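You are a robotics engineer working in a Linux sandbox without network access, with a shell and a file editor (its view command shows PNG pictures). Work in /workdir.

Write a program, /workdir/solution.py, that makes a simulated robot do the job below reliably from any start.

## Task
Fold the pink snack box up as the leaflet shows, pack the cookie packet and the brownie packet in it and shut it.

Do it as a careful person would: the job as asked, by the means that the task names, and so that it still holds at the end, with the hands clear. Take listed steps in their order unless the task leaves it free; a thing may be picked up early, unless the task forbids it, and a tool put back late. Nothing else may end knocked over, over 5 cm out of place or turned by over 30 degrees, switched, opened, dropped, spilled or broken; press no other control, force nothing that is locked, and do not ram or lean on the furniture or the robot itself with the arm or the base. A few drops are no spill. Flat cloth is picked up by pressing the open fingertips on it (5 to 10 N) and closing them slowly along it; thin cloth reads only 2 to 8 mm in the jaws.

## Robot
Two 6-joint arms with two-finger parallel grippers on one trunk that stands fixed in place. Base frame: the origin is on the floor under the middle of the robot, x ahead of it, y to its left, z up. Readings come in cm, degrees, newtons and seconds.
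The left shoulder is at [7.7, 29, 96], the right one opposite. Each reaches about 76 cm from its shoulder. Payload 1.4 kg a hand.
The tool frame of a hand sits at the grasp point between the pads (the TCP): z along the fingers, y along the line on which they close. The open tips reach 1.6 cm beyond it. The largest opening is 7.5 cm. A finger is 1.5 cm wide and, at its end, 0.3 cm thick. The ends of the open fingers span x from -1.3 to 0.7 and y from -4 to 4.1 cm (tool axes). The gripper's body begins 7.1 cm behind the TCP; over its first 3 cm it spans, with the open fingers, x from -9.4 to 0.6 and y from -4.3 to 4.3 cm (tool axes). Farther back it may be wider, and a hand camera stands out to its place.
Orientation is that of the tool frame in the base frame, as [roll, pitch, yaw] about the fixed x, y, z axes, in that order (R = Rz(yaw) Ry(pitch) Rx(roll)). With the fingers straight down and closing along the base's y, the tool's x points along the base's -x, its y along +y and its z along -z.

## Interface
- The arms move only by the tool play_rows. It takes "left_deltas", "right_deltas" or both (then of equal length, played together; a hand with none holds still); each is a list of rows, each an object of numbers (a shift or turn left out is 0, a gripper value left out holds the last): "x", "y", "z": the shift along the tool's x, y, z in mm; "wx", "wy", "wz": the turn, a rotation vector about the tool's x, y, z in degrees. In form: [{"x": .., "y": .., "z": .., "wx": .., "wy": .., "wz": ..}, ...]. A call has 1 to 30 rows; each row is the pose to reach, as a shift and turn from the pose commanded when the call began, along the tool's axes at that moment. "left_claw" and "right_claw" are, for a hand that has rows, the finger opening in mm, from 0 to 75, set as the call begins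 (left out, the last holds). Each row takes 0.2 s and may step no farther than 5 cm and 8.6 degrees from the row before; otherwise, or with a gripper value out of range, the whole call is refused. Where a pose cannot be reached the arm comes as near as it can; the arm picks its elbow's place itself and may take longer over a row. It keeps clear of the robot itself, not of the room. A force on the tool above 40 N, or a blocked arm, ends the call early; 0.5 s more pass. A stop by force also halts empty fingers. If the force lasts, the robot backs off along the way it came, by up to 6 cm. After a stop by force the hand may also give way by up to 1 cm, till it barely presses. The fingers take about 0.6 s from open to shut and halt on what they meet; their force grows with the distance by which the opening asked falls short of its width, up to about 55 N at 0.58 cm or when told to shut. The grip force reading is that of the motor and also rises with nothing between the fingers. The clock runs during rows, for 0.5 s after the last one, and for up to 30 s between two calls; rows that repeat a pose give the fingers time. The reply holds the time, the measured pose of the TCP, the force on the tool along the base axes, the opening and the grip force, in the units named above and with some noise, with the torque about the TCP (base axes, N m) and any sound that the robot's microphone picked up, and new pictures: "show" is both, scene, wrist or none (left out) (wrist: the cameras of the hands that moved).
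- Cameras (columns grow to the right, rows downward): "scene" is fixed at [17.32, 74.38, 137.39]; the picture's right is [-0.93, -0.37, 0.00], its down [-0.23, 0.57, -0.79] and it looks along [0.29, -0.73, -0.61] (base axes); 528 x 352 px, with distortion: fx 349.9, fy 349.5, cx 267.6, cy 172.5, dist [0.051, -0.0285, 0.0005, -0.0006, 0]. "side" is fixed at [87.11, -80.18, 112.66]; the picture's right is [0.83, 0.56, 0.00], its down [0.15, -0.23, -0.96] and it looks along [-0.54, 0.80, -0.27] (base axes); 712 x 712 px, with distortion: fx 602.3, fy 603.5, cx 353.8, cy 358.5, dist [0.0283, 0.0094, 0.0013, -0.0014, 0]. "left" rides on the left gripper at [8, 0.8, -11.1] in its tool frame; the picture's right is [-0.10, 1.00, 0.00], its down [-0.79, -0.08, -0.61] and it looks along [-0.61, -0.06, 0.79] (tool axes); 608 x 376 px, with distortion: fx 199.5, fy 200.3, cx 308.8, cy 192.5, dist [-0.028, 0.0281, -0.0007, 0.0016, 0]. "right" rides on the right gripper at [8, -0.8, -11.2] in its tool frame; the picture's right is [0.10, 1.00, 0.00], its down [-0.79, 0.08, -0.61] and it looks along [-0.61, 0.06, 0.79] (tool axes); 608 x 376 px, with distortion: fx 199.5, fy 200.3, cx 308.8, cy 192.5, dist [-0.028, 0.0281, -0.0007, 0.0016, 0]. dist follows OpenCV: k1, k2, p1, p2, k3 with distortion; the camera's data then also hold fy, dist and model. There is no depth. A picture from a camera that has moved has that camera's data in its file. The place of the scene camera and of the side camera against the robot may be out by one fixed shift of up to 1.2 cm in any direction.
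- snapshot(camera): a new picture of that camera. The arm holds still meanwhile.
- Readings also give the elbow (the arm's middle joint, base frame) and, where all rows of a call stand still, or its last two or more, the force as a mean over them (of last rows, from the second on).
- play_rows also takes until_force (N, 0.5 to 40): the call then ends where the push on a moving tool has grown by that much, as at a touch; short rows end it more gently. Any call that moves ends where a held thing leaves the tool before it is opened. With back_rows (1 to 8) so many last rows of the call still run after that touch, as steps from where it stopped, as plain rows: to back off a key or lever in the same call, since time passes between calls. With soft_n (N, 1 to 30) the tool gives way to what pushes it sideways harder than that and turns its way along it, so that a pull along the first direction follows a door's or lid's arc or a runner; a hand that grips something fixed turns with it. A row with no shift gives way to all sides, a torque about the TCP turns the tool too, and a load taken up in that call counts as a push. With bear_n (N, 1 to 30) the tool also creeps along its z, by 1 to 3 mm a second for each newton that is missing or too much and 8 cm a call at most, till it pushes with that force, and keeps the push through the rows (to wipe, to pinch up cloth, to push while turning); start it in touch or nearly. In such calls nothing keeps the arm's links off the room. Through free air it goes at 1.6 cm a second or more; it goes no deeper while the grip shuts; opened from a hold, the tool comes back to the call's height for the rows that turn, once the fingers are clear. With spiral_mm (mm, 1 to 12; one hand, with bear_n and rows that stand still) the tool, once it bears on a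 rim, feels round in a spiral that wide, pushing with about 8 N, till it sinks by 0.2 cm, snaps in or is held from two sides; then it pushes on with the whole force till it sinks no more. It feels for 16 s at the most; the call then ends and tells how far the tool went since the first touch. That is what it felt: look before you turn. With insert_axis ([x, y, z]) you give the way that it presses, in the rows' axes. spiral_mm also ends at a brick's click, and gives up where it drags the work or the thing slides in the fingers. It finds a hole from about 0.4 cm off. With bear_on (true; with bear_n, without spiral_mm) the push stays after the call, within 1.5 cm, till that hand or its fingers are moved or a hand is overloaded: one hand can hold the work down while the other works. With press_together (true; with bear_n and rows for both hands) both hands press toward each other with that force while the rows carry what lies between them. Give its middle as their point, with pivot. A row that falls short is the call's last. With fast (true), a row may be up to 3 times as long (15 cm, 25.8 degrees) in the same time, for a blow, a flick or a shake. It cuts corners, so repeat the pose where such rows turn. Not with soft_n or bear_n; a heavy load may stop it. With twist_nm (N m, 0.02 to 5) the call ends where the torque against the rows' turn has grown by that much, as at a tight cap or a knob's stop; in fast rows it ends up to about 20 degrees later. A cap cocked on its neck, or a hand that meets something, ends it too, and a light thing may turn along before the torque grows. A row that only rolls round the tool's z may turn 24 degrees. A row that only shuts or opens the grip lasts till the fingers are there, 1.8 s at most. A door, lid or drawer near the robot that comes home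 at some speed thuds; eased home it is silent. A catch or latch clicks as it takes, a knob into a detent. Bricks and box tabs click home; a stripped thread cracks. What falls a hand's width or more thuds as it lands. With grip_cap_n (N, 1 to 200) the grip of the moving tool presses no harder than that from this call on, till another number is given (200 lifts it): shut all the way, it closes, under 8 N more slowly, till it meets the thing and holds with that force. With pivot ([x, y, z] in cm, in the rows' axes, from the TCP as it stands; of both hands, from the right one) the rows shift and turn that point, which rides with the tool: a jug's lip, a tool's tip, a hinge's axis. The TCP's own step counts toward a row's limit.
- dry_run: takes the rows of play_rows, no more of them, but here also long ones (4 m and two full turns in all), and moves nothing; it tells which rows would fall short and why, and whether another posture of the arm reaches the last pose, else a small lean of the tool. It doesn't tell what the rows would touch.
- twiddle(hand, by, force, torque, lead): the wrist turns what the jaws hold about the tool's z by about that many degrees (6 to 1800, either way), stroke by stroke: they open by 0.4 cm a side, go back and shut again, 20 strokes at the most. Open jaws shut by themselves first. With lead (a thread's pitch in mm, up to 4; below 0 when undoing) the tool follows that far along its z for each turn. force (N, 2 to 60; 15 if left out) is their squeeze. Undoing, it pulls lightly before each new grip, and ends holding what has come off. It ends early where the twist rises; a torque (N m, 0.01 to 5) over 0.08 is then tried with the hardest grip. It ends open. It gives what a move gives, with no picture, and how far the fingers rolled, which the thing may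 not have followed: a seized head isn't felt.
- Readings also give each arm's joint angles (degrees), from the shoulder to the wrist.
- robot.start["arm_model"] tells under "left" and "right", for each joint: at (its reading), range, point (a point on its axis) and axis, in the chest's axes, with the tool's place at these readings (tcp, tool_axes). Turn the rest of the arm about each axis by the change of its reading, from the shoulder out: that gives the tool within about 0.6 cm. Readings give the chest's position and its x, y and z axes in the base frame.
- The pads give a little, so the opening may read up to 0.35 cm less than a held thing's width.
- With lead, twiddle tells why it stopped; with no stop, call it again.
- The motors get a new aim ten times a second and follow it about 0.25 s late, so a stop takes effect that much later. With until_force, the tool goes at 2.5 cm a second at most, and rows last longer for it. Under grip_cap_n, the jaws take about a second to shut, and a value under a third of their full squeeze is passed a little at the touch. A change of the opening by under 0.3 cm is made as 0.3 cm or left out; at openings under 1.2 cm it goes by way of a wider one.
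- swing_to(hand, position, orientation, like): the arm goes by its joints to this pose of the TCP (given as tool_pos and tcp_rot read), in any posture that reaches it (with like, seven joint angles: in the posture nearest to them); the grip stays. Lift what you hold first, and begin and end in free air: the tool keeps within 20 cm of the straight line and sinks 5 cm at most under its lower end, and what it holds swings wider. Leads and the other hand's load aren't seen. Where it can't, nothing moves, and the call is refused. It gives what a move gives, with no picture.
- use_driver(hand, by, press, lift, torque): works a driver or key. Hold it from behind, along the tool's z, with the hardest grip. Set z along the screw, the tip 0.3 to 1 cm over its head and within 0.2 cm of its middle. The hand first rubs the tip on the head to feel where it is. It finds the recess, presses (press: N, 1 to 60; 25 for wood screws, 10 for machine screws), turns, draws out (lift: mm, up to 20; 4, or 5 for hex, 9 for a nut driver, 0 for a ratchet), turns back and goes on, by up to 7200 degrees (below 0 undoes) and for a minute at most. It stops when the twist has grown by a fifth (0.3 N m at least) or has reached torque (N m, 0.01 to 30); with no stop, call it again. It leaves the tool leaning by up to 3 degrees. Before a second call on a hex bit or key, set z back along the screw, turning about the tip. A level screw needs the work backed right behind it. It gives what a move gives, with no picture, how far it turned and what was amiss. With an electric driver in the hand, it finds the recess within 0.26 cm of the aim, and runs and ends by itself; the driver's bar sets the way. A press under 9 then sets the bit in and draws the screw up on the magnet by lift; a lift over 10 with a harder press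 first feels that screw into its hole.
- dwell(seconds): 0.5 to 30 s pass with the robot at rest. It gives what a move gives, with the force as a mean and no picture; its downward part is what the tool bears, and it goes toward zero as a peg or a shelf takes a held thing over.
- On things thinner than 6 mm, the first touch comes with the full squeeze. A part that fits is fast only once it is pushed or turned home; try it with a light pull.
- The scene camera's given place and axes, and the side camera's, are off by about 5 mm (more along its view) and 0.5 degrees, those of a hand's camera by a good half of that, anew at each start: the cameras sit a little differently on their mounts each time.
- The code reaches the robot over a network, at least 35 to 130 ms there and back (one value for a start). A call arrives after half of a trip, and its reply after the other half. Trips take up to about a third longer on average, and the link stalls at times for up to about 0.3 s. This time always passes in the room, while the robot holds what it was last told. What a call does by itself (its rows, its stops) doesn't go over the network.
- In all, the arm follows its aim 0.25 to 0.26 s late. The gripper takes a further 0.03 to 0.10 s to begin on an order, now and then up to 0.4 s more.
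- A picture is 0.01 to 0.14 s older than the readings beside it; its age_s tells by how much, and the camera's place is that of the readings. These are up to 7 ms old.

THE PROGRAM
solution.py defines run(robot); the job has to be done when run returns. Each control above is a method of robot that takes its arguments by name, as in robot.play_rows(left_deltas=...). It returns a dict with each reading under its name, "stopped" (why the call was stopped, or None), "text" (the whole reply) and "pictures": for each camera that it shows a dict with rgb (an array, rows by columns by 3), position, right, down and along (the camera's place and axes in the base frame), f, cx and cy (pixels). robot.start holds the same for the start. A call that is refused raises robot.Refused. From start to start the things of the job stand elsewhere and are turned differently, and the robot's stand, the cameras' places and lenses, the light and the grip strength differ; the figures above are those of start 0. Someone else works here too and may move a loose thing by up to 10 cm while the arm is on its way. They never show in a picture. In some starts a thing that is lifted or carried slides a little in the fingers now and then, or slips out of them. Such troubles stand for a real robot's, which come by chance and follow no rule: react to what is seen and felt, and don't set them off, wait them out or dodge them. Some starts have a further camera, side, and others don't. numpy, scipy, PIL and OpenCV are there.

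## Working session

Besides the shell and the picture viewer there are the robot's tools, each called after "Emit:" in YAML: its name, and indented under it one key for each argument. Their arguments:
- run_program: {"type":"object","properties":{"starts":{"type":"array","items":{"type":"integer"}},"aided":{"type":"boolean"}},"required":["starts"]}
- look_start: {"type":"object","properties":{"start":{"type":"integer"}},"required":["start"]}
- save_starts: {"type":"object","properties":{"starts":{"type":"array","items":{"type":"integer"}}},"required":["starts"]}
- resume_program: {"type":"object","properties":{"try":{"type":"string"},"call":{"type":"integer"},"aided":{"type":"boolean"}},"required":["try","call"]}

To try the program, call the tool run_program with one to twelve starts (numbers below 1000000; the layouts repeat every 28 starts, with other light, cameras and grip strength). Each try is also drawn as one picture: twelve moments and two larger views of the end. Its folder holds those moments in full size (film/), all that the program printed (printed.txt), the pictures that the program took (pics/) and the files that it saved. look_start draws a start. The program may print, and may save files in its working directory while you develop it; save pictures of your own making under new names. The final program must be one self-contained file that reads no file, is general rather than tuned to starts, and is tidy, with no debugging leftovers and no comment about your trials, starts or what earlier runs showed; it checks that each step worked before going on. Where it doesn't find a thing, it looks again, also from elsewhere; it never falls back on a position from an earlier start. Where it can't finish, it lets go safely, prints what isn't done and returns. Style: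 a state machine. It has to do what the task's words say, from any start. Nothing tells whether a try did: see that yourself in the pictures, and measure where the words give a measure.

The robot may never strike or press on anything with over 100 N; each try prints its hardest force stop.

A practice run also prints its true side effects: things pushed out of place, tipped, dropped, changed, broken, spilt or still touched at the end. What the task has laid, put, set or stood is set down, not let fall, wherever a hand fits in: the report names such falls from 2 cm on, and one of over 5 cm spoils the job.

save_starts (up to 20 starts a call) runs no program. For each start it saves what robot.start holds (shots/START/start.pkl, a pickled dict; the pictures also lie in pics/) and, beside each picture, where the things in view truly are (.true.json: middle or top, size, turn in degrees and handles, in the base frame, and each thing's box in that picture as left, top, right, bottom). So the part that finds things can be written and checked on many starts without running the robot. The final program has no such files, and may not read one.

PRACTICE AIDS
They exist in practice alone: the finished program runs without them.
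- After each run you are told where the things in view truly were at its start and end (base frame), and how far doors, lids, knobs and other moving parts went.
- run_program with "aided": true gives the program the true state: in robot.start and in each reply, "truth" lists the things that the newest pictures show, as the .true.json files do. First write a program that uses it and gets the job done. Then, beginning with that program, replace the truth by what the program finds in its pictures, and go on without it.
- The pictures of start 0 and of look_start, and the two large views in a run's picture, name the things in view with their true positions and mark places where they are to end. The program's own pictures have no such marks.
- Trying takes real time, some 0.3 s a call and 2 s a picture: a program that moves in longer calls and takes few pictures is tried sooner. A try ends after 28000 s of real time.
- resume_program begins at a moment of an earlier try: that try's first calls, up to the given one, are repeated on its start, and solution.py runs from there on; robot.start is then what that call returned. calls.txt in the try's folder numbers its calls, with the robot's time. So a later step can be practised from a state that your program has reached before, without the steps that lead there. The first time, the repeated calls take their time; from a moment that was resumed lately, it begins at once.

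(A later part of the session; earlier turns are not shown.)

```bash
cd /workdir; sed -n 900,1330p src/job.py
```

```text
                cost = max((self.plan_snack(name)[1] for name in loose), default=0)
            ways.append((cost + margin / 10, way))
            if cost < 2:
                break
        self.mind_snacks(*filter(self.packed, SNACKS))
        way, inside = min(ways, key=operator.itemgetter(0))[1], {n: self.in_box(n) for n in SNACKS if n not in loose}
        if not self.is_at(way[-1]):
            self.park('right')
            if not self.grips:
                states = [self.imagine(place) for place in (self.world.x[World.PLACE], way[-1])]
                self.take('left', 'outerL', self.plan_grip('left', 'outerL', (-2, 0), states, PINCH_OPENING)[0])
            self.slide('left', way)
        if self.grips:
            self.hold('left', 0)
            self.let_go('left', back=7)
            self.world.loosen(0.4, 1.5)
            self.look('left')
        self.snacks.update({name: self.world.box() @ T for name, T in inside.items()})
        return 'take_snack' if loose else 'fold_wings'

    # ------------------------------------------------------------ packing
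    def mind_snacks(self, *others):
        """Keep the arms clear of the packets, but for these."""
        self.rig.things = np.vstack([NO_BALLS] + [carried(T, SNACK_BALLS) for n, T in self.snacks.items() if n not in others])

    def in_box(self, name):
        return inv(self.world.box()) @ self.snacks[name]

    def packed(self, name):
        """Whether this packet lies in one half of the box."""
        T = self.in_box(name)
        return 1.9 < abs(T[0, 3]) < 5.8 and abs(T[1, 3]) < 2.5 and abs(T[1, 1]) > 0.92

    def lying(self, T):
        """This pose of a packet at the height of what it lies on."""
        x, y, _ = np.abs(apply(inv(self.world.box()), T[:3, 3]))
        on_board = not self.rig.table or self.rig.table.at(self.rig.table.to_board, T[None, :3, 3])[0] < 0
        floor = CARD if x < HALF_X and y < HALF_Y else BOARD * on_board
        return pose(T[:3, :3], (*T[:2, 3], self.world.x[World.TABLE] + floor + SNACK_MIDDLE))

    def spot(self, name, view):
        """Seek a packet in this view near where it was last seen; tells whether it shows."""
        T, share = self.world.locate([view], name, self.snacks[name], 17, 0.34, range(-90, 90, 12))
        if share > 0.3:
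            T, share = self.world.locate([view], name, self.lying(T), 8.5, 0.15, range(-9, 10, 3))
            self.snacks[name] = T
        spotted(self, name, view, T, share)  #D
        return share > 0.3

    def find_snack(self, name):
        """Look for a packet all over the table, with the fixed camera and then from above with the hands'."""
        table = pose(None, (48, -5, self.world.x[World.TABLE] + SNACK_MIDDLE))
        for camera, point in (('scene', None), ('right', (45, -15)), ('left', (42, 15)), ('right', (55, -35)), ('right', (32, -5))):
            self.park(*(side for side in BASE if side != camera))
            if point:
                self.vantage(camera, np.array([(*point, table[2, 3])]))
            T, share = self.world.locate([self.rig.view(camera)], name, table, 42, 0.45, range(0, 180, 12))
            if share > 0.3:
                self.snacks[name] = self.lying(T)
                return
        raise Setback(f'the {name} packet is not to be seen')

    def plan_snack(self, name):
        """The hand, its pose on this packet and in the box, with which the packet is easiest to pack."""
        frames, box, plans = self.world.frames(), self.world.box(), []
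        halves = [-np.sign(self.in_box(n)[0, 3]) for n in SNACKS if n != name and self.packed(n)] or (1, -1)
        self.mind_snacks(*SNACKS)
        for side in BASE:
            options = []
            for half, end, tilt, roll in itertools.product(halves, (0, 180), (30, 37, 44), (0, -8, 8)):
                G = placed(ORIGIN, aim((0, sin(tilt), -cos(tilt)), (0, -1, 0)), PAD).T
                grip = pose(rot(UP, end) @ rot((0, 1, 0), roll)) @ G
                slot = pose(rot((0, 1, 0), -9 * half), (3.25 * half, 0.3, CARD + SNACK_MIDDLE + 0.45))
                poses = [(pose(None, rise * UP) @ T, opening, frames) for rise in (0, 7)
                         for T, opening in ((self.snacks[name] @ grip, 7.0), (box @ slot @ G, 5.4))]
                options.append((abs(roll) / 10 + tilt / 100 + 0.4 * (side == 'left'), poses, (side, grip, G, slot)))
            plans.append(self.choose(side, options, arm_balls(OTHER[side], PARK[OTHER[side]], 7.5)))
        self.mind_snacks(name)
        return min(plans, key=operator.itemgetter(1))

    def take_snack(self):
        """Take the next packet gently across its width, looking for it on the way down."""
        if all(map(self.packed, SNACKS)):
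            return 'place_box'
        rig, name = self.rig, next(n for n in SNACKS if not self.packed(n))
        side, grip, G, slot = self.plan_snack(name)[0]
        arm, above = rig.arms[side], lambda height: Step(self.snacks[name] @ grip, at=PAD).moved(height * UP)
        self.park(OTHER[side])
        for height, allowed in ((7.0, 3.0), (3.0, 1.2)):
            rig.travel(side, above(height), 7.5)
            before = self.snacks[name]
            if not self.spot(name, rig.view(side)):
                self.find_snack(name)
                return 'take_snack'
            if np.abs(apply(before, SNACK_BALLS[:, :3]) - apply(self.snacks[name], SNACK_BALLS[:, :3])).max() > allowed:
                return 'take_snack'
        rig.move({side: above(2.6)}, speed=4)
        rig.settle(side, 0.15)
        rig.move({side: above(0)}, speed=4)
        brief(rig, side, 'down')  #D
        rig.move({}, claws={side: 0}, rest=5, grip_cap_n=SNACK_GRIP)
        brief(rig, side, 'grip')  #D
        if arm.opening < 4 or arm.opening > 6:
            rig.insist({}, claws={side: 7.5}, grip_cap_n=200)
        rig.insist({side: above(7)}, speed=6)
        arm.load = carried(inv(G), SNACK_BALLS)
        self.cargo = side, name, G, slot
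        return 'put_snack'

    def put_snack(self):
        """Carry the packet into its half of the box and set it down."""
        rig, (side, name, G, slot) = self.rig, self.cargo
        arm, above = rig.arms[side], lambda height: Step(self.world.box() @ slot @ G, at=PAD).moved(height * UP)
        if 4 < arm.opening < 6:
            rig.travel(side, above(6.5))
        if 4 < arm.opening < 6:
            self.world.loosen(0.2, 0.7)
            self.look(side)
            held = arm.pose() @ inv(G)
            seen, share = self.world.locate(self.views, name, held, 9, 0.15, (0,))
            spotted(self, name, self.views[0], seen, share)  #D
            slid = (inv(held) @ seen)[1, 3] * (share > 0.35)
            print('slid', slid)  #D
            G = pose(None, (0, -slid, 0)) @ G
            rig.move({side: above(6)}, speed=4)
            rig.settle(side, 0.15)
            rig.insist({side: above(0)}, speed=4, rest=2)
            brief(rig, side, 'set')  #D
            rig.insist({}, claws={side: arm.opening + 0.8}, rest=3, grip_cap_n=200)
            rig.insist({side: above(7)}, speed=5)
            self.snacks[name] = self.lying(self.world.box() @ pose(None, slot[:3, 3]))
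        arm.load = NO_BALLS
        self.world.loosen(0.4, 1.5)
        self.survey(side, ('base',))
        if not self.spot(name, self.views[0]):
            self.find_snack(name)
        for other in SNACKS:
            if other != name and self.packed(other):
                self.spot(other, self.views[0])
        self.mind_snacks(*filter(self.packed, SNACKS))
        return 'take_snack'

    # ------------------------------------------------------------ the lid's flaps
    def through(self, **angles):
        """States that lead from the present one to these angles."""
        end = self.imagine(**angles)
        return [self.world.x + s * (end - self.world.x) for s in span(0, 1, 8 / max(np.abs(end - self.world.x).max(), 8))[1:]]

    def hand_at(self, side, x):
        """The balls of a gripping arm in this state of the box."""
        return arm_balls(side, self.world.frames(x)[NAMES.index(self.grips[side])] @ self.grip_pose(side), 0.3)

    def pinch_poses(self, name, G, states, others):
        k, frames = NAMES.index(name), [self.world.frames(x) for x in states]
        poses = [(F[k] @ G, 0.3, F, other) for F, other in zip(frames, others)]
        return poses[::-1] + [(frames[0][k] @ G @ pose(None, (0, 0, -d)), PINCH_OPENING, frames[0], others[0]) for d in (0, 4)]

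    def fold_wings(self):
        """Both hands take the lid's wings by their faces and turn them far beyond square, one after the other."""
        self.world.expect(2.5, **{n: self.world.angle(n) for n in ('lid', 'tuck', 'wingL', 'wingR')})
        self.park('right')
        tops = {}
        for side in BASE:
            name, options = 'wing' + side[0].upper(), []
            for top in WING_BENDS:
                states = [self.imagine(**{'wingL': WING_ASIDE, name: a}) for a in (self.world.angle(name), 50, 95, top)]
                others = [self.hand_at(OTHER[side], x) if OTHER[side] in self.grips else FAR_AWAY for x in states]
                for G, _, v, lean in self.pinches(name, (3.7,), (19.0, 20.2), range(30, 67, 6)):
                    options.append((lean / 200 + v / 20 - top / 12, self.pinch_poses(name, G, states, others), (G, top)))
            G, tops[name] = self.choose(side, options)[0]
            self.take(side, name, G)
        print(tops)  #D
        rests = {name: SPRING_BACK * top for name, top in tops.items()}
        for name, other in itertools.permutations(tops):
            self.carry(self.through(**{name: tops[name], other: WING_ASIDE}), speed=8, turn=35)
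        self.carry(self.through(**rests), speed=8, turn=35)
        self.let_go('left', 'right')
        self.world.expect(4.0, **{name: rest - 4 for name, rest in rests.items()})
        self.world.loosen(0.5, 2)
        return 'crease_wings'

    def crease_wings(self):
        """Both hands roll the wings on and squeeze them against the lid, so that they spring back to square."""
        rig, rolls = self.rig, {}
        for side in BASE:
            name, options = 'wing' + side[0].upper(), []
            for v, tilt, camera in itertools.product((17.5, 19.0), range(-20, -66, -9), (-1, 1)):
                roll = Roll(name, v, tilt, camera, 0)
                poses = self.roll_poses(roll, (self.world.angle(name) - 15, 100, 175), 2)
                poses.insert(0, (poses[0][0].back(3), *poses[0][1:]))
                if side == 'left':
                    poses.append((*poses[-1][:2], self.frames(wingL=175, tuck=TUCK_BEND)))
                options.append((-tilt / 100, poses, roll))
            rolls[side] = self.choose(side, options)[0]
        print(rolls)  #D
        before = lambda roll: self.rolling(roll, self.world.angle(roll.flap) - 12)
        for side, roll in rolls.items():
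            step, opening = before(roll)
            rig.travel(side, step.back(3), opening)
        self.look('left', 'right')
        rig.move({side: before(roll)[0] for side, roll in rolls.items()}, speed=4)
        for side in rolls:
            rig.settle(side, 0.2)
        self.roll_over(rolls, WING_KEYS, 1.5)
        self.world.expect(2.0, wingL=175, wingR=175)
        self.grips = dict.fromkeys(BASE, 'lid')
        self.wait(2)
        need(all(arm.opening > 0.3 for arm in rig.arms.values()), 'a wing has not been squeezed')
        self.unroll('right', rolls['right'])
        self.roll = tuple(rolls['left'])
        return 'fold_tuck'

    def unroll(self, side, roll):
        """Let a squeezed wing spring back, and take the hand away."""
        for angle in (130, 80):
            step, opening = self.rolling(roll, angle)
            self.rig.insist({side: step}, claws={side: opening}, speed=4, rest=0, grip_cap_n=200)
        self.let_go(side, opening=opening + 0.5, back=3.5)
        brief(self.rig, side, 'unrolled')  #D
        self.world.expect(5.0, **{roll.flap: 95})
        self.world.loosen(0.4, 1.5)

    def fold_tuck(self):
        """The left hand holds the lid while the right hand turns the tuck flap over."""
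        rig, options, k = self.rig, [], NAMES.index('lid')
        for first, last in itertools.product((25, 15, 5), (0, -8, -15)):
            states = [self.imagine(lid=first + s * (last - first), tuck=s * TUCK_BEND) for s in (0, 0.35, 0.7, 1)]
            others = [self.hand_at('left', x) for x in states]
            cost = max(rig.trouble('left', F[k] @ self.grip_pose('left'), 0.3, F, FAR_AWAY) for F in map(self.world.frames, states))
            for G, _, _, _ in self.pinches('tuck', (3.8,), (-3, 0, 3), range(0, 61, 12)):
                options.append((cost + first / 100 - last / 30, self.pinch_poses('tuck', G, states, others), (G, first, last)))
        G, first, last = self.choose('right', options)[0]
        print('tuck', G[:3, 2:].T, first, last)  #D
        self.carry(self.through(lid=first))
        self.world.expect(3.0, lid=first - 2)
        self.world.loosen(0.4, 1.5)
        self.take('right', 'tuck', G)
        self.carry(self.through(lid=last, tuck=TUCK_BEND), speed=8, turn=35)
        self.wait(1)
        self.carry(self.through(lid=8, tuck=SPRING_BACK * TUCK_BEND), speed=8, turn=35)
        self.let_go('right')
        self.unroll('left', Roll(*self.roll))
        self.world.expect(4.0, lid=5, tuck=SPRING_BACK * TUCK_BEND)
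        self.survey('left', ('front', 'outerL', 'wingL'))
        return 'lower_lid'

    # ------------------------------------------------------------ closing
    def hold_ridge(self, states, force):
        """Hold the box down by the top of its left wall, with the fingers leaning away from the lid."""
        frames, options = [self.world.frames(x) for x in states], []
        for v, lean, tilt, camera in itertools.product((-2, 0), (32, 40, 48), (-15, 0, 15, 30), (-1, 1)):
            R = rot((1, 0, 0), tilt) @ aim((sin(lean), 0, -cos(lean)), (0, camera, 0))
            step = self.step((-8.7, v, WALL + CARD), R, lowest(R))
            options.append((lean / 30 + abs(tilt) / 40, [(step.moved(0.2 * UP).pushing(-force * UP), 0, frames)], step))
        step = self.choose('left', options)[0]
        held = inv(self.world.box()) @ step.T
        self.rig.travel('left', step.moved(2.5 * UP), 0)
        self.look('left')
        self.press('left', Step(self.world.box() @ held, at=step.at), force, 1.2)

    def closing(self, lid, tuck):
        """The box with its lid so far shut; the side walls push the wings in on the way."""
        return self.imagine(lid=lid, tuck=tuck)

    def lower_lid(self):
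        """Push the lid down so far that it stays half shut, with its wings inside."""
        rig, first, tuck = self.rig, self.world.angle('lid') - 7, self.world.angle('tuck')
        self.hold_ridge([self.closing(a, tuck) for a in span(first + 7, 85, 10)], 14)
        push = self.pusher('right', Push(('lid',), (4.0, 20.5), lambda a: self.closing(a, tuck), 1.5), span(first, LID_BEND, 45))
        start = push(first, first)[0]
        rig.travel('right', start.back(ENTRY), 0)
        rig.move({'right': start}, speed=7)
        rig.move({'right': push(first, LID_BEND)}, speed=6, rest=5)
        brief(rig, 'right', 'down')  #D
        rig.move({'right': push(LID_BEND, 38)}, speed=7)
        brief(rig, 'right', 'off')  #D
        return self.check_lid(50, tuck)

    def check_lid(self, lid, tuck):
        """See from the side how far the lid is shut, and go on from there."""
        rest = max(self.world.angle('tuck') if lid < 80 else 0, 65)
        others = [self.closing(a, b) for a, b in ((90, 90), (72, 90), (72, rest), (50, rest), (25, rest), (5, rest))]
        self.world.suppose(self.closing(lid, tuck))
        self.world.expect(5.0, lid=lid, tuck=tuck)
        self.world.expect(3.0, wingL=self.world.angle('wingL'), wingR=self.world.angle('wingR'))
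        self.world.loosen(0.3, 1.5)
        self.survey('right', ('tuck', 'wingR', 'front'), others, 0.55)
        lid, tuck = self.world.angle('lid'), self.world.angle('tuck')
        print('lid seen', round(lid), round(tuck))  #D
        return 'finish' if lid > 86 else 'tuck_in'

    def straddle(self, R, place, lid, tuck, opening, force=0.0):
        """The step with the near fingertip on the tuck flap and the far one over the lid, which it follows."""
        frames, R = self.world.frames(self.closing(lid, tuck)), self.level() @ R
        flap, top = frames[NAMES.index('tuck')], frames[NAMES.index('lid')]
        near = -np.sign(R[:, 1] @ self.level()[:, 1])
        at = (0.7 * np.clip(R[:, 0] @ flap[:3, 2] / 0.15, -1, 1), near * opening / 2, 1.6)
        return placed(apply(flap, (place, 23.45 + TUCK_TOUCH, 0)), R, np.array(at), force * flap[:3, 2] + np.interp(lid, (48, 58), (0, 2.8)) * top[:3, 2] * (force > 0))

    def tuck_in(self):
        """Lead the tuck flap in behind the front wall with one finger and press the lid home with the other."""
        rig, lid, tuck = self.rig, self.world.angle('lid'), self.world.angle('tuck')
        start = min(lid, 54)
        way = [(lid, tuck - 25, 0), (lid, tuck, 0)] + [(a, b, 0.07 * (b - tuck + 7)) for a, b in (
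            ((lid + start) / 2 + 1, 85), (start + 3, 104), (58, TUCK_LEAD), (68, TUCK_LEAD), (76, TUCK_LEAD - 5))]

        def pressing(R, place, angle, force):
            frames, R = self.world.frames(self.closing(angle, 90)), self.level() @ R
            top, far = frames[NAMES.index('lid')], np.sign(R[:, 1] @ self.level()[:, 1])
            at = (0.7 * np.clip(R[:, 0] @ top[:3, 2] / 0.15, -1, 1), far * PRESS_OPENING / 2, 1.6)
            return placed(apply(top, (place, 23.45 - TUCK_TOUCH, 0)), R, np.array(at), force * top[:3, 2])
        options = []
        for dip, lean, camera, place in itertools.product((58, 66, 50), (0, 12, 24), (-1, 1), (0.5, 3)):
            R = rot((1, 0, 0), 90 - dip) @ aim((-sin(lean), 0, -cos(lean)), (camera, 0, 0))
            poses = [(self.straddle(R, place, a, b, LEAD_OPENING, f), LEAD_OPENING, self.world.frames(self.closing(a, b))) for a, b, f in way[::2]]
            poses.append((pressing(R, place, 90, 5), PRESS_OPENING, self.world.frames(self.closing(90, 90))))
            options.append((abs(dip - 58) / 25 + lean / 40 + place / 20, poses, (R, place)))
        R, place = self.choose('right', options)[0]
        print('lead', R[:, 2], R[:, 0], place)  #D
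        lead = lambda a, b, force: self.straddle(R, place, a, b, LEAD_OPENING, force)
        rig.travel('right', lead(*way[0]).back(2), LEAD_OPENING)
        self.look('right')
        rig.move({'right': lead(*way[0])}, speed=4)
        rig.settle('right', 0.15)
        for key in way[1:]:
            rig.move({'right': lead(*key)}, speed=3)
            brief(rig, 'right', f'lead {key[0]:.0f} {key[1]:.0f}')  #D
        for angle, force in ((78, 2.5), (85, 3.5), (92, 6)):
            rig.insist({'right': pressing(R, place, angle, force)}, claws={'right': PRESS_OPENING}, speed=3)
            brief(rig, 'right', f'lid {angle}')  #D
        self.wait(5)
        rig.move({'right': [pressing(R, place, a, 0) for a in (88, 70)]}, speed=4)
        self.wait(1)
        brief(rig, 'right', 'off')  #D
        return self.check_lid(89, 90)

    def finish(self):
        self.unpress('left')
        self.park('left', 'right')
        self.wait(10)  #D
        return None

    # ------------------------------------------------------------ after a setback
    def withdraw(self):
        """Let go of the box and take both hands away from it."""
        rig = self.rig
        for side, arm in rig.arms.items():
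            if not arm.in_step:
                rig.swing(side, arm.goal.T)
        rig.insist({side: arm.goal.pushing(ORIGIN) for side, arm in rig.arms.items()})
        for side, arm in rig.arms.items():
            if side in self.grips or rig.room(arm.balls(), self.world.frames(), FAR_AWAY).min() < 1.5:
                self.let_go(side, opening=max(arm.opening, 2.5) if side in self.grips else arm.opening, back=5)
            arm.load = NO_BALLS
        self.world.level()
        self.park(*BASE)

    def take_stock(self):
        """Let go, look at the box afresh and go on with the first thing that is still to be done."""
        world = self.world
        self.withdraw()
        if not self.rig.table:
            return 'begin'
        fixed = [n + S for n in LOCKED for S in self.locked] + ['front', 'back'] * bool(self.locked)
        last = ['lid', 'tuck', 'wingL', 'wingR'] if len(self.locked) == 2 else ['outerL', 'outerR']
        loose = [n for n in HINGES if n not in fixed and (n in last + ['front', 'back'] or abs(world.angle(n)) > 8)]
        world.expect(10.0, **{n: min(world.angle(n), 95) for n in loose})
        world.loosen(2.0, 6)
        self.look('scene', least=0)
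        world.expect(6.0, **{n: world.angle(n) for n in loose})
        for side in ('right', 'left'):
            world.loosen(0.5, 2)
            self.survey(side, ('base', 'front', 'back'), least=0.55)
            self.park(side)
        return self.next_step()

    def next_step(self):
        angle = self.world.angle
        print('stock', {n: round(angle(n)) for n in HINGES if abs(angle(n)) > 5})  #D
        if len(self.locked) == 2:
            if min(angle('wingL'), angle('wingR')) < 50:
                return 'place_box'
            return 'crease_wings' if min(angle('wingL'), angle('wingR'), angle('tuck') + 35) < 80 and angle('lid') < 30 else 'lower_lid'
        if self.locked:
            self.take('right', 'outerR', self.plan_grip('right', 'outerR', (-2, 0), [self.world.x, self.rolled(-1)], PINCH_OPENING)[0])
            self.hold('right')
            return 'fold_side'
        if angle('back') < 45:
            return 'place_blank' if max(angle('ear_fL'), angle('ear_fR')) > 35 else 'lift_ear'
        return 'set_back' if angle('back') < 82 and max(angle('ear_bL'), angle('ear_bR')) < 45 else 'take_front'


FLAT_YAW, WALL_YAW, LID_YAW = (-108, 0), (-99, 0.4), (-90, 0.55)
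LID_BEND = 80.0
TUCK_LEAD = 115.0
TUCK_TOUCH = 2.5
LEAD_OPENING = 3.4
PRESS_OPENING = 5.5
EAR_OPENING = 5.0
EAR_REST = 62.0
EAR_DONE = 80.0
FLAP_POINTS = ((-12, 1.5), (-15.5, 1.5), (-17.5, 1.5))
PINCH_OPENING = 2.6
SCOOP_OPENING = 4.5
SAG = 4.0
ENTRY = 5.0
LIFT_TIP = 17.0
LOW_TIP = 8.0
BACK_BEND = 172.0
FORK_BEND = 118.0
PROP_TIP = 11.0
ROLL = 10.0
WING_BENDS = (136, 130, 124, 118)
WING_ASIDE = 45.0
TUCK_BEND = 108.0
SPRING_BACK = 0.59
SNACK_GRIP = 4.0
PAD = np.array([0.0, 0.0, 1.1])
LOCKED = {'outer': 90, 'top': 84, 'inner': 96, 'ear_f': 90, 'ear_b': 90}
SIGN = {'R': 1, 'L': -1}
SIDE = {'right': 1, 'left': -1}
CAMERAS = ('scene', 'left', 'right')
FAR_AWAY = np.array([[0.0, 0.0, 0.0, 1.0]])
PARK = {'left': pose(aim(heading(0, 80), heading(0, 170)), (31, 42, 97)),
        'right': pose(aim(heading(15, 80), heading(15, 170)), (31, -26, 97))}
PUSH_AXES = hands(range(0, 360, 22), (12, 25, 40, 55), 30) + hands(range(0, 360, 45), (70,), 30)
WALL_KEYS = (25, 50, 75, 100, 122, 140)
WING_KEYS = (100, 122, 140)
```

```bash
cd /workdir; cat src/see.py
```

```text
# ---------------------------------------------------------------- seeing
class View:
    """One picture with its lens, and the images that edges are sought in."""

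    def __init__(self, name, picture):
        self.name, self.rgb = name, np.ascontiguousarray(picture['rgb'][..., :3])
        self.f = np.array([picture['f'], picture.get('fy', picture['f'])])
        self.c = np.array([picture['cx'], picture['cy']])
        self.dist = np.array(picture.get('dist', np.zeros(5)), float)
        axes = np.column_stack([picture['right'], picture['down'], picture['along']])
        self.given = pose(Rotation.from_matrix(axes).as_matrix(), picture['position'])
        self.size = np.array(self.rgb.shape[1::-1])
        im = cv2.GaussianBlur(self.rgb.astype(np.float32), (0, 0), 0.7)
        self.red = im[..., 0] - im[..., 1]
        self.light = np.log(im[..., 0] + im[..., 1] + im[..., 2] + 15)
        self.colours = colour_masks(im, name in BASE)
        self.pink = self.colours['box']
        self.nudge = np.zeros(6)
        self.joints = None
        self.balls = np.zeros((0, 4))

    def project(self, T, X):
        P = (X - T[:3, 3]) @ T[:3, :3]
        z = np.maximum(P[..., 2], 0.2)
        x, y = P[..., 0] / z, P[..., 1] / z
        k1, k2, p1, p2, k3 = self.dist
        r = np.minimum(x * x + y * y, 4.0)
        s = 1 + r * (k1 + r * (k2 + r * k3))
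        u = np.stack([x * s + 2 * p1 * x * y + p2 * (r + 2 * x * x), y * s + p1 * (r + 2 * y * y) + 2 * p2 * x * y], -1)
        return np.where(P[..., 2:] > 0.2, u * self.f + self.c, -1e4)

    def slopes(self, T, X):
        """How the pixels move with the points: n x 2 x 3."""
        u = self.project(T, X)
        return np.stack([(self.project(T, X + 0.01 * e) - u) * 100 for e in np.eye(3)], -1)

    def rays(self, T, pixels):
        K = np.array([[self.f[0], 0, self.c[0]], [0, self.f[1], self.c[1]], [0, 0, 1]])
        x = cv2.undistortPoints(np.asarray(pixels, float).reshape(-1, 1, 2), K, self.dist).reshape(-1, 2)
        return np.c_[x, np.ones(len(x))] @ T[:3, :3].T

    def within(self, u, margin=3):
        return ((u > margin) & (u < self.size - 1 - margin)).all(-1)

    def fingertip(self, near):
        """The pixel of a dark fingertip that stands out clearly against the card near this one, or None."""
        corner = np.round(near).astype(int) - (14, 14)
        patch = self.rgb[corner[1]:corner[1] + 30, corner[0]:corner[0] + 29, 0].astype(np.float32)
        dark, bright = np.percentile(patch, (3, 80))
        mask = cv2.resize(patch, None, fx=4, fy=4, interpolation=cv2.INTER_CUBIC) < (dark + bright) / 2
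        labels = cv2.connectedComponents(mask.astype(np.uint8))[1]
        label = np.bincount(labels[-12, 36:80], minlength=2)[1:].argmax() + 1
        ys, xs = np.nonzero(labels == label)
        if bright < 2 * dark or len(ys) < 300 or not 12 < ys.min() < 90:
            return None
        top, wedge = ys < ys.min() + 8, ys < ys.min() + 20
        tip = corner + (np.array([xs[top].mean(), ys.min()]) + 0.5) / 4 - 0.5
        around = sample(self.pink, (tip + np.array([(-5, 0), (-3, -3), (0, -4), (3, -3), (5, 0)]))[None])
        return tip if np.ptp(xs[top]) < 28 and np.ptp(xs[wedge]) < 44 and around.min() > 0.5 else None


def hidden(balls, eye, X):
    """Which points lie behind these balls."""
    d, c = X - eye, balls[:, :3] - eye
    length = np.linalg.norm(d, axis=1, keepdims=True)
    along = (d / length) @ c.T
    across = (c * c).sum(1) - along ** 2
    reach = balls[:, 3] * 1.15 + 0.25
    return ((along > 3.0) & (along < length + 0.5 * reach) & (across < reach ** 2)).any(1)


def sample(image, u):
    u = np.clip(u, -5, 5000).astype(np.float32)
    return cv2.remap(image, u[..., 0], u[..., 1], cv2.INTER_LINEAR, borderMode=cv2.BORDER_REPLICATE)


def colour_masks(im, near):
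    """Where the card and the two wrappers show; from afar their print and their surroundings blur into them."""
    r, g, b = im[..., 0] + 1, im[..., 1] + 1, im[..., 2] + 1
    dim, red = (40, 0.43) if near else (70, 0.58)
    masks = {'box': (r > dim) & (g < 0.88 * r) & (g > 0.42 * r) & (b > 0.85 * g) & (b < 1.03 * r),
             'cookie': (r > 1.4 * dim) & (g > 0.66 * r) & (g < 1.1 * r) & (b < 0.62 * g),
             'brownie': (r > dim) & (g < red * r) & (b < 0.92 * red * r) & (b > 0.68 * g - 4) & (b < 1.1 * g + 4)}
    return {name: mask.astype(np.float32) for name, mask in masks.items()}


def match(evidence, outlines, cell, turns):
    """The share of a shape that the evidence fills at its best place, that place and the shape's turn there."""
    half, best = math.ceil(np.linalg.norm(np.vstack(outlines), axis=1).max() / cell) + 5, (-1.0, None, None)
    for turn in turns:
        shape = np.zeros((2 * half + 1,) * 2, np.uint8)
        for outline in outlines:
            cv2.fillPoly(shape, [np.round((outline @ rot(UP, -turn)[:2, :2] / cell + half) * 8).astype(np.int32)], 1, shift=3)
        around = cv2.dilate(shape, np.ones((9, 9), np.uint8)) - shape
        score = sum(cv2.filter2D(image, -1, kernel.astype(np.float32) / shape.sum(), borderType=cv2.BORDER_CONSTANT)
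                    for image, kernel in ((evidence, shape), (-np.maximum(evidence, 0), around)))
        _, share, _, place = cv2.minMaxLoc(cv2.GaussianBlur(score, (0, 0), 1.2))
        if share > best[0]:
            best = share, (np.array(place) - len(evidence) // 2) * cell, turn
    return best


def shifted(T, x):
    return T @ pose(from_turn(x[:3]), x[3:6])


# Points on the panels' rims as a view shows them. gap: the table lies behind; band: width of the cut edge in pixels.
Rim = collections.namedtuple('Rim', 'point panel pixel normal gap band weight')


class World:
    """What is known of the box and of the cameras' and joints' errors, as one Gaussian estimate."""
    OFFSET = {'left': slice(0, 6), 'right': slice(6, 12)}
    MOUNT = {'left': slice(12, 18), 'right': slice(18, 24), 'scene': slice(24, 30), 'side': slice(30, 36)}
    TABLE, PLACE, TIP, FOLD = 36, slice(37, 40), slice(40, 43), slice(43, 43 + len(HINGES))
    SIZE = 43 + len(HINGES)
    NUDGE = np.array([0.3, 0.3, 0.3, 0.15, 0.15, 0.15])

    def __init__(self, start):
        self.x = np.zeros(self.SIZE)
        self.x[self.TABLE] = 76.0
        spread = ([1.5, 1.5, 2, 3, 3, 3] * 2 + [0.4, 0.4, 0.4, 0.25, 0.25, 0.25] * 2 + [0.5, 0.5, 0.5, 0.8, 0.8, 1.0] * 2
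                  + [0.5, 50, 50, 90, 0.01, 0.01, 0.01] + [0.01] * len(HINGES))
        self.P = np.diag(np.square(spread))
        self.lens = {s: inv(read_pose(start, s)) @ View(s, start['pictures'][s]).given for s in BASE}

    def box(self, x=None):
        x = self.x if x is None else x
        (px, py, yaw), (a, b, lift) = x[self.PLACE], x[self.TIP]
        return pose(rot(UP, yaw) @ from_turn([a, b, 0]), [px, py, x[self.TABLE] + lift])

    def frames(self, x=None):
        x = self.x if x is None else x
        return panel_frames(self.box(x), x[self.FOLD])

    def index(self, name):
        return self.FOLD.start + HINGES.index(name)

    def angle(self, name):
        return float(self.x[self.index(name)])

    def doubt(self, name):
        return math.sqrt(self.P[self.index(name), self.index(name)])

    def forget(self, i, value, spread):
        self.x[i] = value
        self.P[i, :] = self.P[:, i] = 0
        self.P[i, i] = spread ** 2

    def expect(self, spread=10.0, **angles):
        for name, value in angles.items():
            self.forget(self.index(name), value, spread)

    def suppose(self, x, toward=None):
        """Take this state of the box, which may also lie some way toward another."""
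        self.x[self.PLACE.start:] = x[self.PLACE.start:]
        if toward is not None:
            self.P = self.P + np.outer(toward - x, toward - x)

    def level(self):
        """The box stands flat on the table."""
        for i in range(self.TIP.start, self.TIP.stop):
            self.forget(i, 0, 0.01)

    def loosen(self, shift=0.5, turn=2.0, tip=0.0):
        i = np.arange(self.PLACE.start, self.TIP.stop)
        self.P[i, i] += np.square([shift, shift, turn, tip, tip, tip / 6])

    def camera(self, view, x=None, nudge=None):
        x = self.x if x is None else x
        T = view.given
        if view.name in BASE:
            T = forward(view.name, view.joints + x[self.OFFSET[view.name]])[0] @ self.lens[view.name]
        return shifted(shifted(T, x[self.MOUNT[view.name]]), view.nudge if nudge is None else nudge)

    def rim(self, view, T, frames, angles):
        """The rim points that this view should show."""
        eye, F = T[:3, 3], frames[RIM_PANEL]
        X = np.einsum('nij,nj->ni', F[:, :3, :3], RIM_POINT) + F[:, :3, 3]
        N, Z = np.einsum('nij,nj->ni', F[:, :3, :3], RIM_NORMAL), F[:, :3, 2]
        along, depth = np.cross(Z, N), np.linalg.norm(X - eye, axis=1, keepdims=True)
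        sight = (X - eye) / depth
        facing = (Z * sight).sum(1)
        out = np.cross(along, sight) * np.sign(facing)[:, None]
        spread = np.linalg.norm(out, axis=1, keepdims=True)
        out /= np.maximum(spread, 1e-6)
        crease = RIM_JOINED >= 0
        behind = (np.einsum('nij,nj->ni', frames[RIM_JOINED][:, :3, :3], RIM_NORMAL) * out).sum(1) < 0
        outline = np.where(crease, behind & (np.abs(angles[RIM_JOINED - 1]) > 25), True)
        to_face = np.where(crease[:, None], out, -Z * np.sign(facing)[:, None]) * CARD / 2
        pixel = depth / view.f[0] * np.maximum(sight @ T[:3, 2], 0.3)[:, None] ** 1.5
        band = np.maximum(-2 * (to_face * out).sum(1), 0) / pixel[:, 0]
        keep = view.within(view.project(T, X)) & (spread[:, 0] > 0.3) & outline & ((np.abs(facing) > 0.08) | (band > 1.2))
        i = np.nonzero(keep)[0]
        i = i[~hidden(view.balls, eye, X[i])]
        face, step = X[i] + to_face[i], out[i] * pixel[i]
        near = 1 - 0.45 / np.maximum(np.abs(facing[i]), 0.3) / depth[i, 0]
        free = first_hit(frames, eye, face - 0.5 * step)[1] > near
        backed = first_hit(frames, eye, face - 2.5 * step)[0] >= 0
        beyond, far = first_hit(frames, eye, face + (2.5 + band[i, None]) * step)
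        gap = (beyond < 0) | (RIM_SLOT[i] & (beyond == 0))
        free &= backed & (gap | ((far - 1) * depth[i, 0] > 0.7))
        i, gap = i[free], gap[free]
        band = np.where(gap | (band[i] < 1.2), 0, band[i])
        X = X[i] + to_face[i] * (band == 0)[:, None]
        u = view.project(T, X)
        t = view.project(T, X + 0.05 * along[i]) - u
        length = np.linalg.norm(t, axis=1)
        n = np.c_[t[:, 1], -t[:, 0]] / length[:, None]
        n *= np.sign(((view.project(T, X + 0.05 * out[i]) - u) * n).sum(1))[:, None]
        sure = gap | (band > 0)
        return Rim(X, RIM_PANEL[i], u, n, gap, band, np.minimum(1.0, length * 9 / 5) * np.where(sure, 1.0, 0.4))

    @staticmethod
    def seek(view, rim, reach):
        """Along each normal, the offset of the likeliest edge within its reach, and whether there is one."""
        most = int(np.ceil(reach.max())) + 3
        s = np.arange(-most, most + 0.1, 0.5)
        n = rim.normal[:, None]
        Q = rim.pixel[:, None] + n * s[None, :, None]
        t, aside = n[..., ::-1] * (-1.3, 1.3), n * (rim.band[:, None, None] / 2 + 1.2)
        smooth = lambda im, Q: (sample(im, Q) + sample(im, Q + t) + sample(im, Q - t)) / 3
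        red, light = smooth(view.red, Q), smooth(view.light, Q)
        pink = sample(view.pink, Q) * view.within(Q, 1)
        s, middle = s[5:-5], Q[:, 5:-5]
        level = np.maximum(red[:, :-10], 25)
        cut = (red[:, 3:-7] - red[:, 7:-3]) / level * (red[:, 10:] < 0.6 * level) * view.within(Q[:, 10:], 1)
        shade = np.abs(light[:, 3:-7] - light[:, 7:-3]) * pink[:, 10:]
        strength = np.where(rim.gap[:, None], cut / 0.22, shade / 0.035) * pink[:, :-10]
        sides = np.minimum(smooth(view.red, middle - aside), smooth(view.red, middle + aside))
        strength = np.where(rim.band[:, None] > 0, (sides - red[:, 5:-5]) / np.maximum(sides, 20) / 0.18, strength)
        score = np.minimum(strength, 2.0 + 0.1 * strength) * np.exp(-0.7 * (s / reach[:, None]) ** 2)
        peak = np.zeros_like(strength, bool)
        peak[:, 1:-1] = (strength[:, 1:-1] >= strength[:, :-2]) & (strength[:, 1:-1] > strength[:, 2:])
        score *= peak & (np.abs(s) <= reach[:, None]) & (strength > 1)
        k = np.clip(score.argmax(1), 1, len(s) - 2)
        i = np.arange(len(k))
        a, b, c = strength[i, k - 1], strength[i, k], strength[i, k + 1]
        return s[k] + 0.5 * np.clip(0.5 * (a - c) / np.minimum(a - 2 * b + c, -1e-6), -0.5, 0.5), score[i, k] > 0

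    def jacobian(self, view, x, nudge, X, panel, frames):
        """How points on the panels move, as the camera sees it, with the estimate and the view's own nudge."""
        J = np.zeros((len(X), 3, self.SIZE + 6))
        T, B = self.camera(view, x, nudge), frames[0]
        own = list(range(self.SIZE)[self.MOUNT[view.name]]) + list(range(self.SIZE, self.SIZE + 6))
        if view.name in BASE:
            own += list(range(self.SIZE)[self.OFFSET[view.name]])
        for j in own:
            y = np.r_[x, nudge]
            y[j] += 0.01
            J[:, :, j] = (apply(T @ inv(self.camera(view, y[:-6], y[-6:])), X) - X) * 100
        for j in range(self.TABLE, self.FOLD.start):
            y = x.copy()
            y[j] += 0.01
            J[:, :, j] = (apply(self.box(y) @ inv(B), X) - X) * 100
        for k in range(1, len(NAMES)):
            moved = CARRIES[k, panel]
            axis, pivot = frames[k][:3, :3] @ AXIS[k], apply(frames[k], PIVOT[k])
            J[moved, :, self.FOLD.start + k - 1] = np.cross(axis, X[moved] - pivot) * math.pi / 180
        return J

    def fit(self, views, rounds=9, guess=None):
        """Bring the estimate to the edges in these views. Gives it, its covariance and how well it agrees."""
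        m = self.SIZE
        mean = np.r_[self.x, np.zeros(6 * len(views))]
        P = np.zeros((len(mean),) * 2)
        P[:m, :m] = self.P
        P[m:, m:] = np.diag(np.concatenate([(self.NUDGE * (1 if v.name in BASE else 0.05)) ** 2 for v in views]))
        prior, y, C = np.linalg.inv(P), mean.copy(), P
        if guess is not None:
            y[:m] = guess
        for turn in range(rounds):
            H, g = prior.copy(), prior @ (mean - y)
            frames = self.frames(y[:m])
            seen, agreed = np.zeros(len(NAMES)), np.zeros(len(NAMES))
            for k, view in enumerate(views):
                cols = np.r_[:m, m + 6 * k:m + 6 * k + 6]
                T = self.camera(view, y[:m], y[cols[-6:]])
                rim = self.rim(view, T, frames, y[self.FOLD])
                if len(rim.point) < 3:
                    continue
                J = self.jacobian(view, y[:m], y[cols[-6:]], rim.point, rim.panel, frames)
                J = np.einsum('ni,nij,njk->nk', rim.normal, view.slopes(T, rim.point), J)
                spread = np.sqrt(np.maximum(((J @ P[np.ix_(cols, cols)]) * J).sum(1), 0))
                reach = np.clip(2.5 * np.minimum(spread, 14) * 0.62 ** turn, 2.5, 35)
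                d, found = self.seek(view, rim, reach)
                w = found * rim.weight / np.maximum(1.0, reach / 3) ** 2 / (1 + (d / np.maximum(0.9, reach / 2.5)) ** 2)
                H[np.ix_(cols, cols)] += J.T @ (J * w[:, None])
                g[cols] += J.T @ (w * d)
                np.add.at(seen, rim.panel, rim.weight)
                np.add.at(agreed, rim.panel, rim.weight * found * (np.abs(d) < 1.6))
            C = np.linalg.inv(H)
            y = y + C @ g
        return {'x': y[:m], 'P': (C[:m, :m] + C[:m, :m].T) / 2, 'nudges': y[m:].reshape(-1, 6), 'seen': seen,
                'agreed': agreed, 'share': agreed.sum() / max(seen.sum(), 1.0)}

    def agreement(self, views, nudges, x):
        """How many more of the rim points show where this estimate has them than don't."""
        frames, score = self.frames(x), 0.0
        for view, nudge in zip(views, nudges):
            rim = self.rim(view, self.camera(view, x, nudge), frames, x[self.FOLD])
            if len(rim.point):
                d, found = self.seek(view, rim, np.full(len(rim.point), 4.0))
                score += (rim.weight * (1.5 * found * np.exp(-(d / 3) ** 2) - 0.5)).sum()
        return score

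    def search(self, views):
        """A fit, for which each fold that is in doubt is also tried at angles far from the expected one."""
        fit = self.fit(views)
        for name in [n for n in HINGES if self.doubt(n) > 3.5]:
            i, x, scores = self.index(name), fit['x'].copy(), {}
            for x[i] in np.arange(max(self.x[i] - 6 * self.doubt(name), min(self.x[i] - 20, -4)), self.x[i] + 6 * self.doubt(name), 3.0):
                scores[x[i]] = self.agreement(views, fit['nudges'], x)
            best = max(scores, key=scores.get)
            if abs(best - fit['x'][i]) > 3 and scores[best] > self.agreement(views, fit['nudges'], fit['x']) + 2:
                self.forget(i, best, 3.5)
                fit = self.fit(views)
        fit['score'] = self.agreement(views, fit['nudges'], fit['x'])
        return fit

    def recognise(self, views, otherwise):
        """The best fit that starts from the estimate or one of these other states; if it is poor, from farther off."""
        x, P = self.x, self.P

        def attempt(state, loose=False, lost=False):
            self.x, self.P = x.copy(), P.copy()
            self.suppose(state)
            if lost:
                self.x = self.hunt(views)
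            if loose:
                self.loosen(1.5, 5)
                self.expect(8.0, **{n: self.angle(n) for n in HINGES if self.doubt(n) > 0.3})
            return self.search(views)
        score = operator.itemgetter('score')
        fit = max((attempt(state) for state in (x, *otherwise)), key=score)
        for enough, states, lost in ((0.7, [fit['x']], False), (0.62, (x, *otherwise), True)):
            if fit['share'] < enough:
                again = max((attempt(state, True, lost) for state in states), key=score)
                fit = again if again['score'] > fit['score'] + 8 else fit
        self.x, self.P = x, P
        return fit

    def accept(self, fit, views):
        self.x, self.P = fit['x'], fit['P']
        for view, nudge in zip(views, fit['nudges']):
            view.nudge = nudge

    def locate(self, views, name, plane, reach, cell, turns):
        """The pose on this plane at which the flat blank or a packet shows best, and the share of it that shows."""
        xs = cell * np.arange(-round(reach / cell), round(reach / cell) + 1)
        X = apply(plane, np.stack(np.broadcast_arrays(xs, xs[:, None], 0.0), -1))
        votes, voters, points = np.zeros(X.shape[:2], np.float32), 0, X.reshape(-1, 3)
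        for view in views:
            T = self.camera(view)
            u = view.project(T, X)
            shown = (sample(view.colours[name], u) > 0.5) & view.within(u, 1)
            shown = cv2.morphologyEx(shown.astype(np.uint8), cv2.MORPH_CLOSE, np.ones((round(0.6 / cell) * 2 + 1,) * 2)) > 0
            covered = hidden(view.balls, T[:3, 3], points)
            if name != 'box':
                covered |= first_hit(self.frames(), T[:3, 3], points)[1] < 0.99
            seen = view.within(u, 1) & ~covered.reshape(shown.shape)
            votes += np.where(shown, 1, -0.5 * seen)
            voters = voters + (shown | seen)
        share, place, turn = match((votes / np.maximum(voters, 1)).astype(np.float32),
                                   OUTLINE if name == 'box' else [SNACK_OUTLINE], cell, turns)
        return plane @ pose(rot(UP, turn), (*place, 0)), share

    def hunt(self, views, reach=12, turn=44):
        """The estimate with the box shifted and turned so that it covers the most pink in these views."""
        F = (inv(pose(rot(UP, self.x[self.PLACE][2]), (*self.x[self.PLACE][:2], 0))) @ self.frames())[FACE_PANEL]
        X = np.einsum('nij,nj->ni', F[:, :3, :3], FACE_POINT) + F[:, :3, 3]
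        evidence, x = [], self.x.copy()
        for view in views:
            T = self.camera(view)
            pixels = np.stack(np.meshgrid(*(np.arange(4, n, 8) for n in view.size)), -1)
            covered = hidden(view.balls, T[:3, 3], T[:3, 3] + 70 * view.rays(T, pixels)).reshape(pixels.shape[:2])
            covered = cv2.resize(covered.astype(np.float32), tuple(view.size.tolist()))
            evidence.append((view, T, cv2.GaussianBlur(view.pink - (1 - view.pink) * (1 - covered), (0, 0), 2)))
        for shift, twist in ((reach, turn), (reach / 5, turn / 4)):
            places = x[self.PLACE] + grid(*[np.linspace(-shift, shift, 13)] * 2, np.linspace(-twist, twist, 9))
            P = (X @ (1, 1j, 0)) * np.exp(1j * np.radians(places[:, 2:])) + (places[:, :2] @ (1, 1j))[:, None]
            P, score = np.stack(np.broadcast_arrays(P.real, P.imag, X[:, 2]), -1), 0
            for view, T, image in evidence:
                u = view.project(T, P)
                score = score + (sample(image, u) * view.within(u, 1)).mean(1)
            x[self.PLACE] = places[(score - 0.02 * np.abs((places - x[self.PLACE]) / (reach, reach, turn)).sum(1)).argmax()]
        return x

    def fit_tips(self, view, opening):
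        """Correct a hand camera's mount by where its own fingertips show against the card."""
        side, count = view.name, 0
        cols = np.arange(self.SIZE)[self.MOUNT[side]]
        for sign in ((-1, 1) if opening > 1 else (0,)):
            X = np.array([[0.72, sign * (opening / 2 + 0.14), 1.6]])
            at = lambda m: view.project(shifted(self.lens[side], m), X)[0]
            u = at(self.x[cols])
            found = view.fingertip(u)
            if found is None:
                continue
            J = np.zeros((2, self.SIZE))
            J[:, cols] = np.array([(at(self.x[cols] + 0.01 * e) - u) * 100 for e in np.eye(6)]).T
            weight = np.linalg.inv(J @ self.P @ J.T + np.eye(2) * 0.5 ** 2)
            if (found - u) @ weight @ (found - u) > 12:
                continue
            K = self.P @ J.T @ weight
            self.x = self.x + K @ (found - u)
            self.P = self.P - K @ J @ self.P
            count += 1
        return count


class Table:
    """A map of the table top: its front edge, and how far each square centimetre is from what stands on it."""
    CELLS = np.stack(np.meshgrid(np.arange(10.0, 100), np.arange(-70.0, 70), indexing='ij'), -1)
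    TALL = 24.0

    def __init__(self, world, views, board):
        X = np.insert(self.CELLS, 2, world.x[World.TABLE], -1)
        x, y = X[..., 0], X[..., 1]
        card = panel_gaps(world.frames(), np.insert(X.reshape(-1, 3), 3, 0, 1)).min(0).reshape(x.shape)
        around = (card > 2.5) & (card < 6) & (x > world.box()[0, 3] - 4)
        votes = np.array([self.cloth(view, world.camera(view), X, around) for view in views]) * (card > 1.5)
        cloth = votes.sum(0) / np.maximum(np.abs(votes).sum(0), 1)
        steps = np.convolve(cloth[:, np.abs(y[0] - 15) < 35].sum(1), np.r_[np.ones(5), -np.ones(5)], 'same')
        self.edge = x[steps[:35].argmax(), 0]
        tidy = lambda mask, how: cv2.morphologyEx(mask.astype(np.uint8), how, np.ones((5, 5))) > 0
        bare = tidy(tidy((votes > 0).any(0) & (cloth > -0.45) | (card < 1.5), cv2.MORPH_CLOSE), cv2.MORPH_OPEN)
        labels = cv2.connectedComponents(bare.astype(np.uint8))[1]
        bare = labels == labels.flat[card.argmin()]
        tall = tidy(~bare & (y > np.percentile(y[bare], 2)), cv2.MORPH_OPEN) & (x > self.edge + 25)
        beside = np.abs(apply(inv(board), X)[..., :2]) - BOARD_HALF
        self.to_board = (np.linalg.norm(np.maximum(beside, 0), axis=-1) + np.minimum(beside.max(-1), 0)).astype(np.float32)
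        self.to_tall = self.distances(tall & (self.to_board > 5))
        self.bare, self.steps, self.votes = bare, steps, votes  #D

    @staticmethod
    def cloth(view, T, X, around):
        """1 where this view shows the colour and the pattern of the table cloth, -1 where something else."""
        size, u = X.shape[1::-1], view.project(T, cv2.resize(X, None, fx=3, fy=3))
        coarse = lambda image: cv2.blur(cv2.resize(image, size, interpolation=cv2.INTER_AREA), (3, 3))
        rgb = sample(view.rgb, u).astype(np.float32)
        light = np.log(rgb.sum(-1) + 24)
        pattern = np.abs(cv2.GaussianBlur(light, (0, 0), 0.7) - cv2.GaussianBlur(light, (0, 0), 2.2))
        u = u[1::3, 1::3]
        seen = view.within(u) & ~hidden(view.balls, T[:3, 3], X.reshape(-1, 3)).reshape(around.shape)
        sharp = np.minimum(*(np.linalg.norm(np.gradient(u, axis=i), axis=-1) for i in (0, 1))) > 2
        around = around & seen
        if around.sum() < 100:
            return 0 * seen
        colour = np.log(coarse(rgb) + 8)
        colour -= np.median(colour[around], axis=0)
        light = colour.mean(-1)
        hue = np.linalg.norm(colour - light[..., None], axis=-1)
        alike = (hue < np.clip(3.5 * np.median(hue[around]), 0.09, 0.17)) & (np.abs(light + 0.05) < 0.45)
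        patterned = coarse((pattern > 0.4 * np.median(coarse(pattern)[around])).astype(np.float32)) > 0.4
        return seen * np.where(alike & patterned, 1, -1 * sharp)

    @staticmethod
    def distances(mask):
        outside, within = (cv2.distanceTransform(m.astype(np.uint8), cv2.DIST_L2, 0) for m in (~mask, mask))
        return np.minimum(np.where(mask, 0.5 - within, outside - 0.5), 99).astype(np.float32)

    def at(self, distances, P):
        return sample(distances, np.reshape(P[..., 1::-1] - self.CELLS[0, 0, ::-1], (-1, P.shape[-2], 2))).reshape(P.shape[:-1])

    def gaps(self, balls, top):
        """The gaps between these balls and the tall things, for a table top at this height."""
        return np.hypot(np.maximum(self.at(self.to_tall, balls), 0), np.maximum(balls[:, 2] - top - self.TALL, 0)) - balls[:, 3]
```

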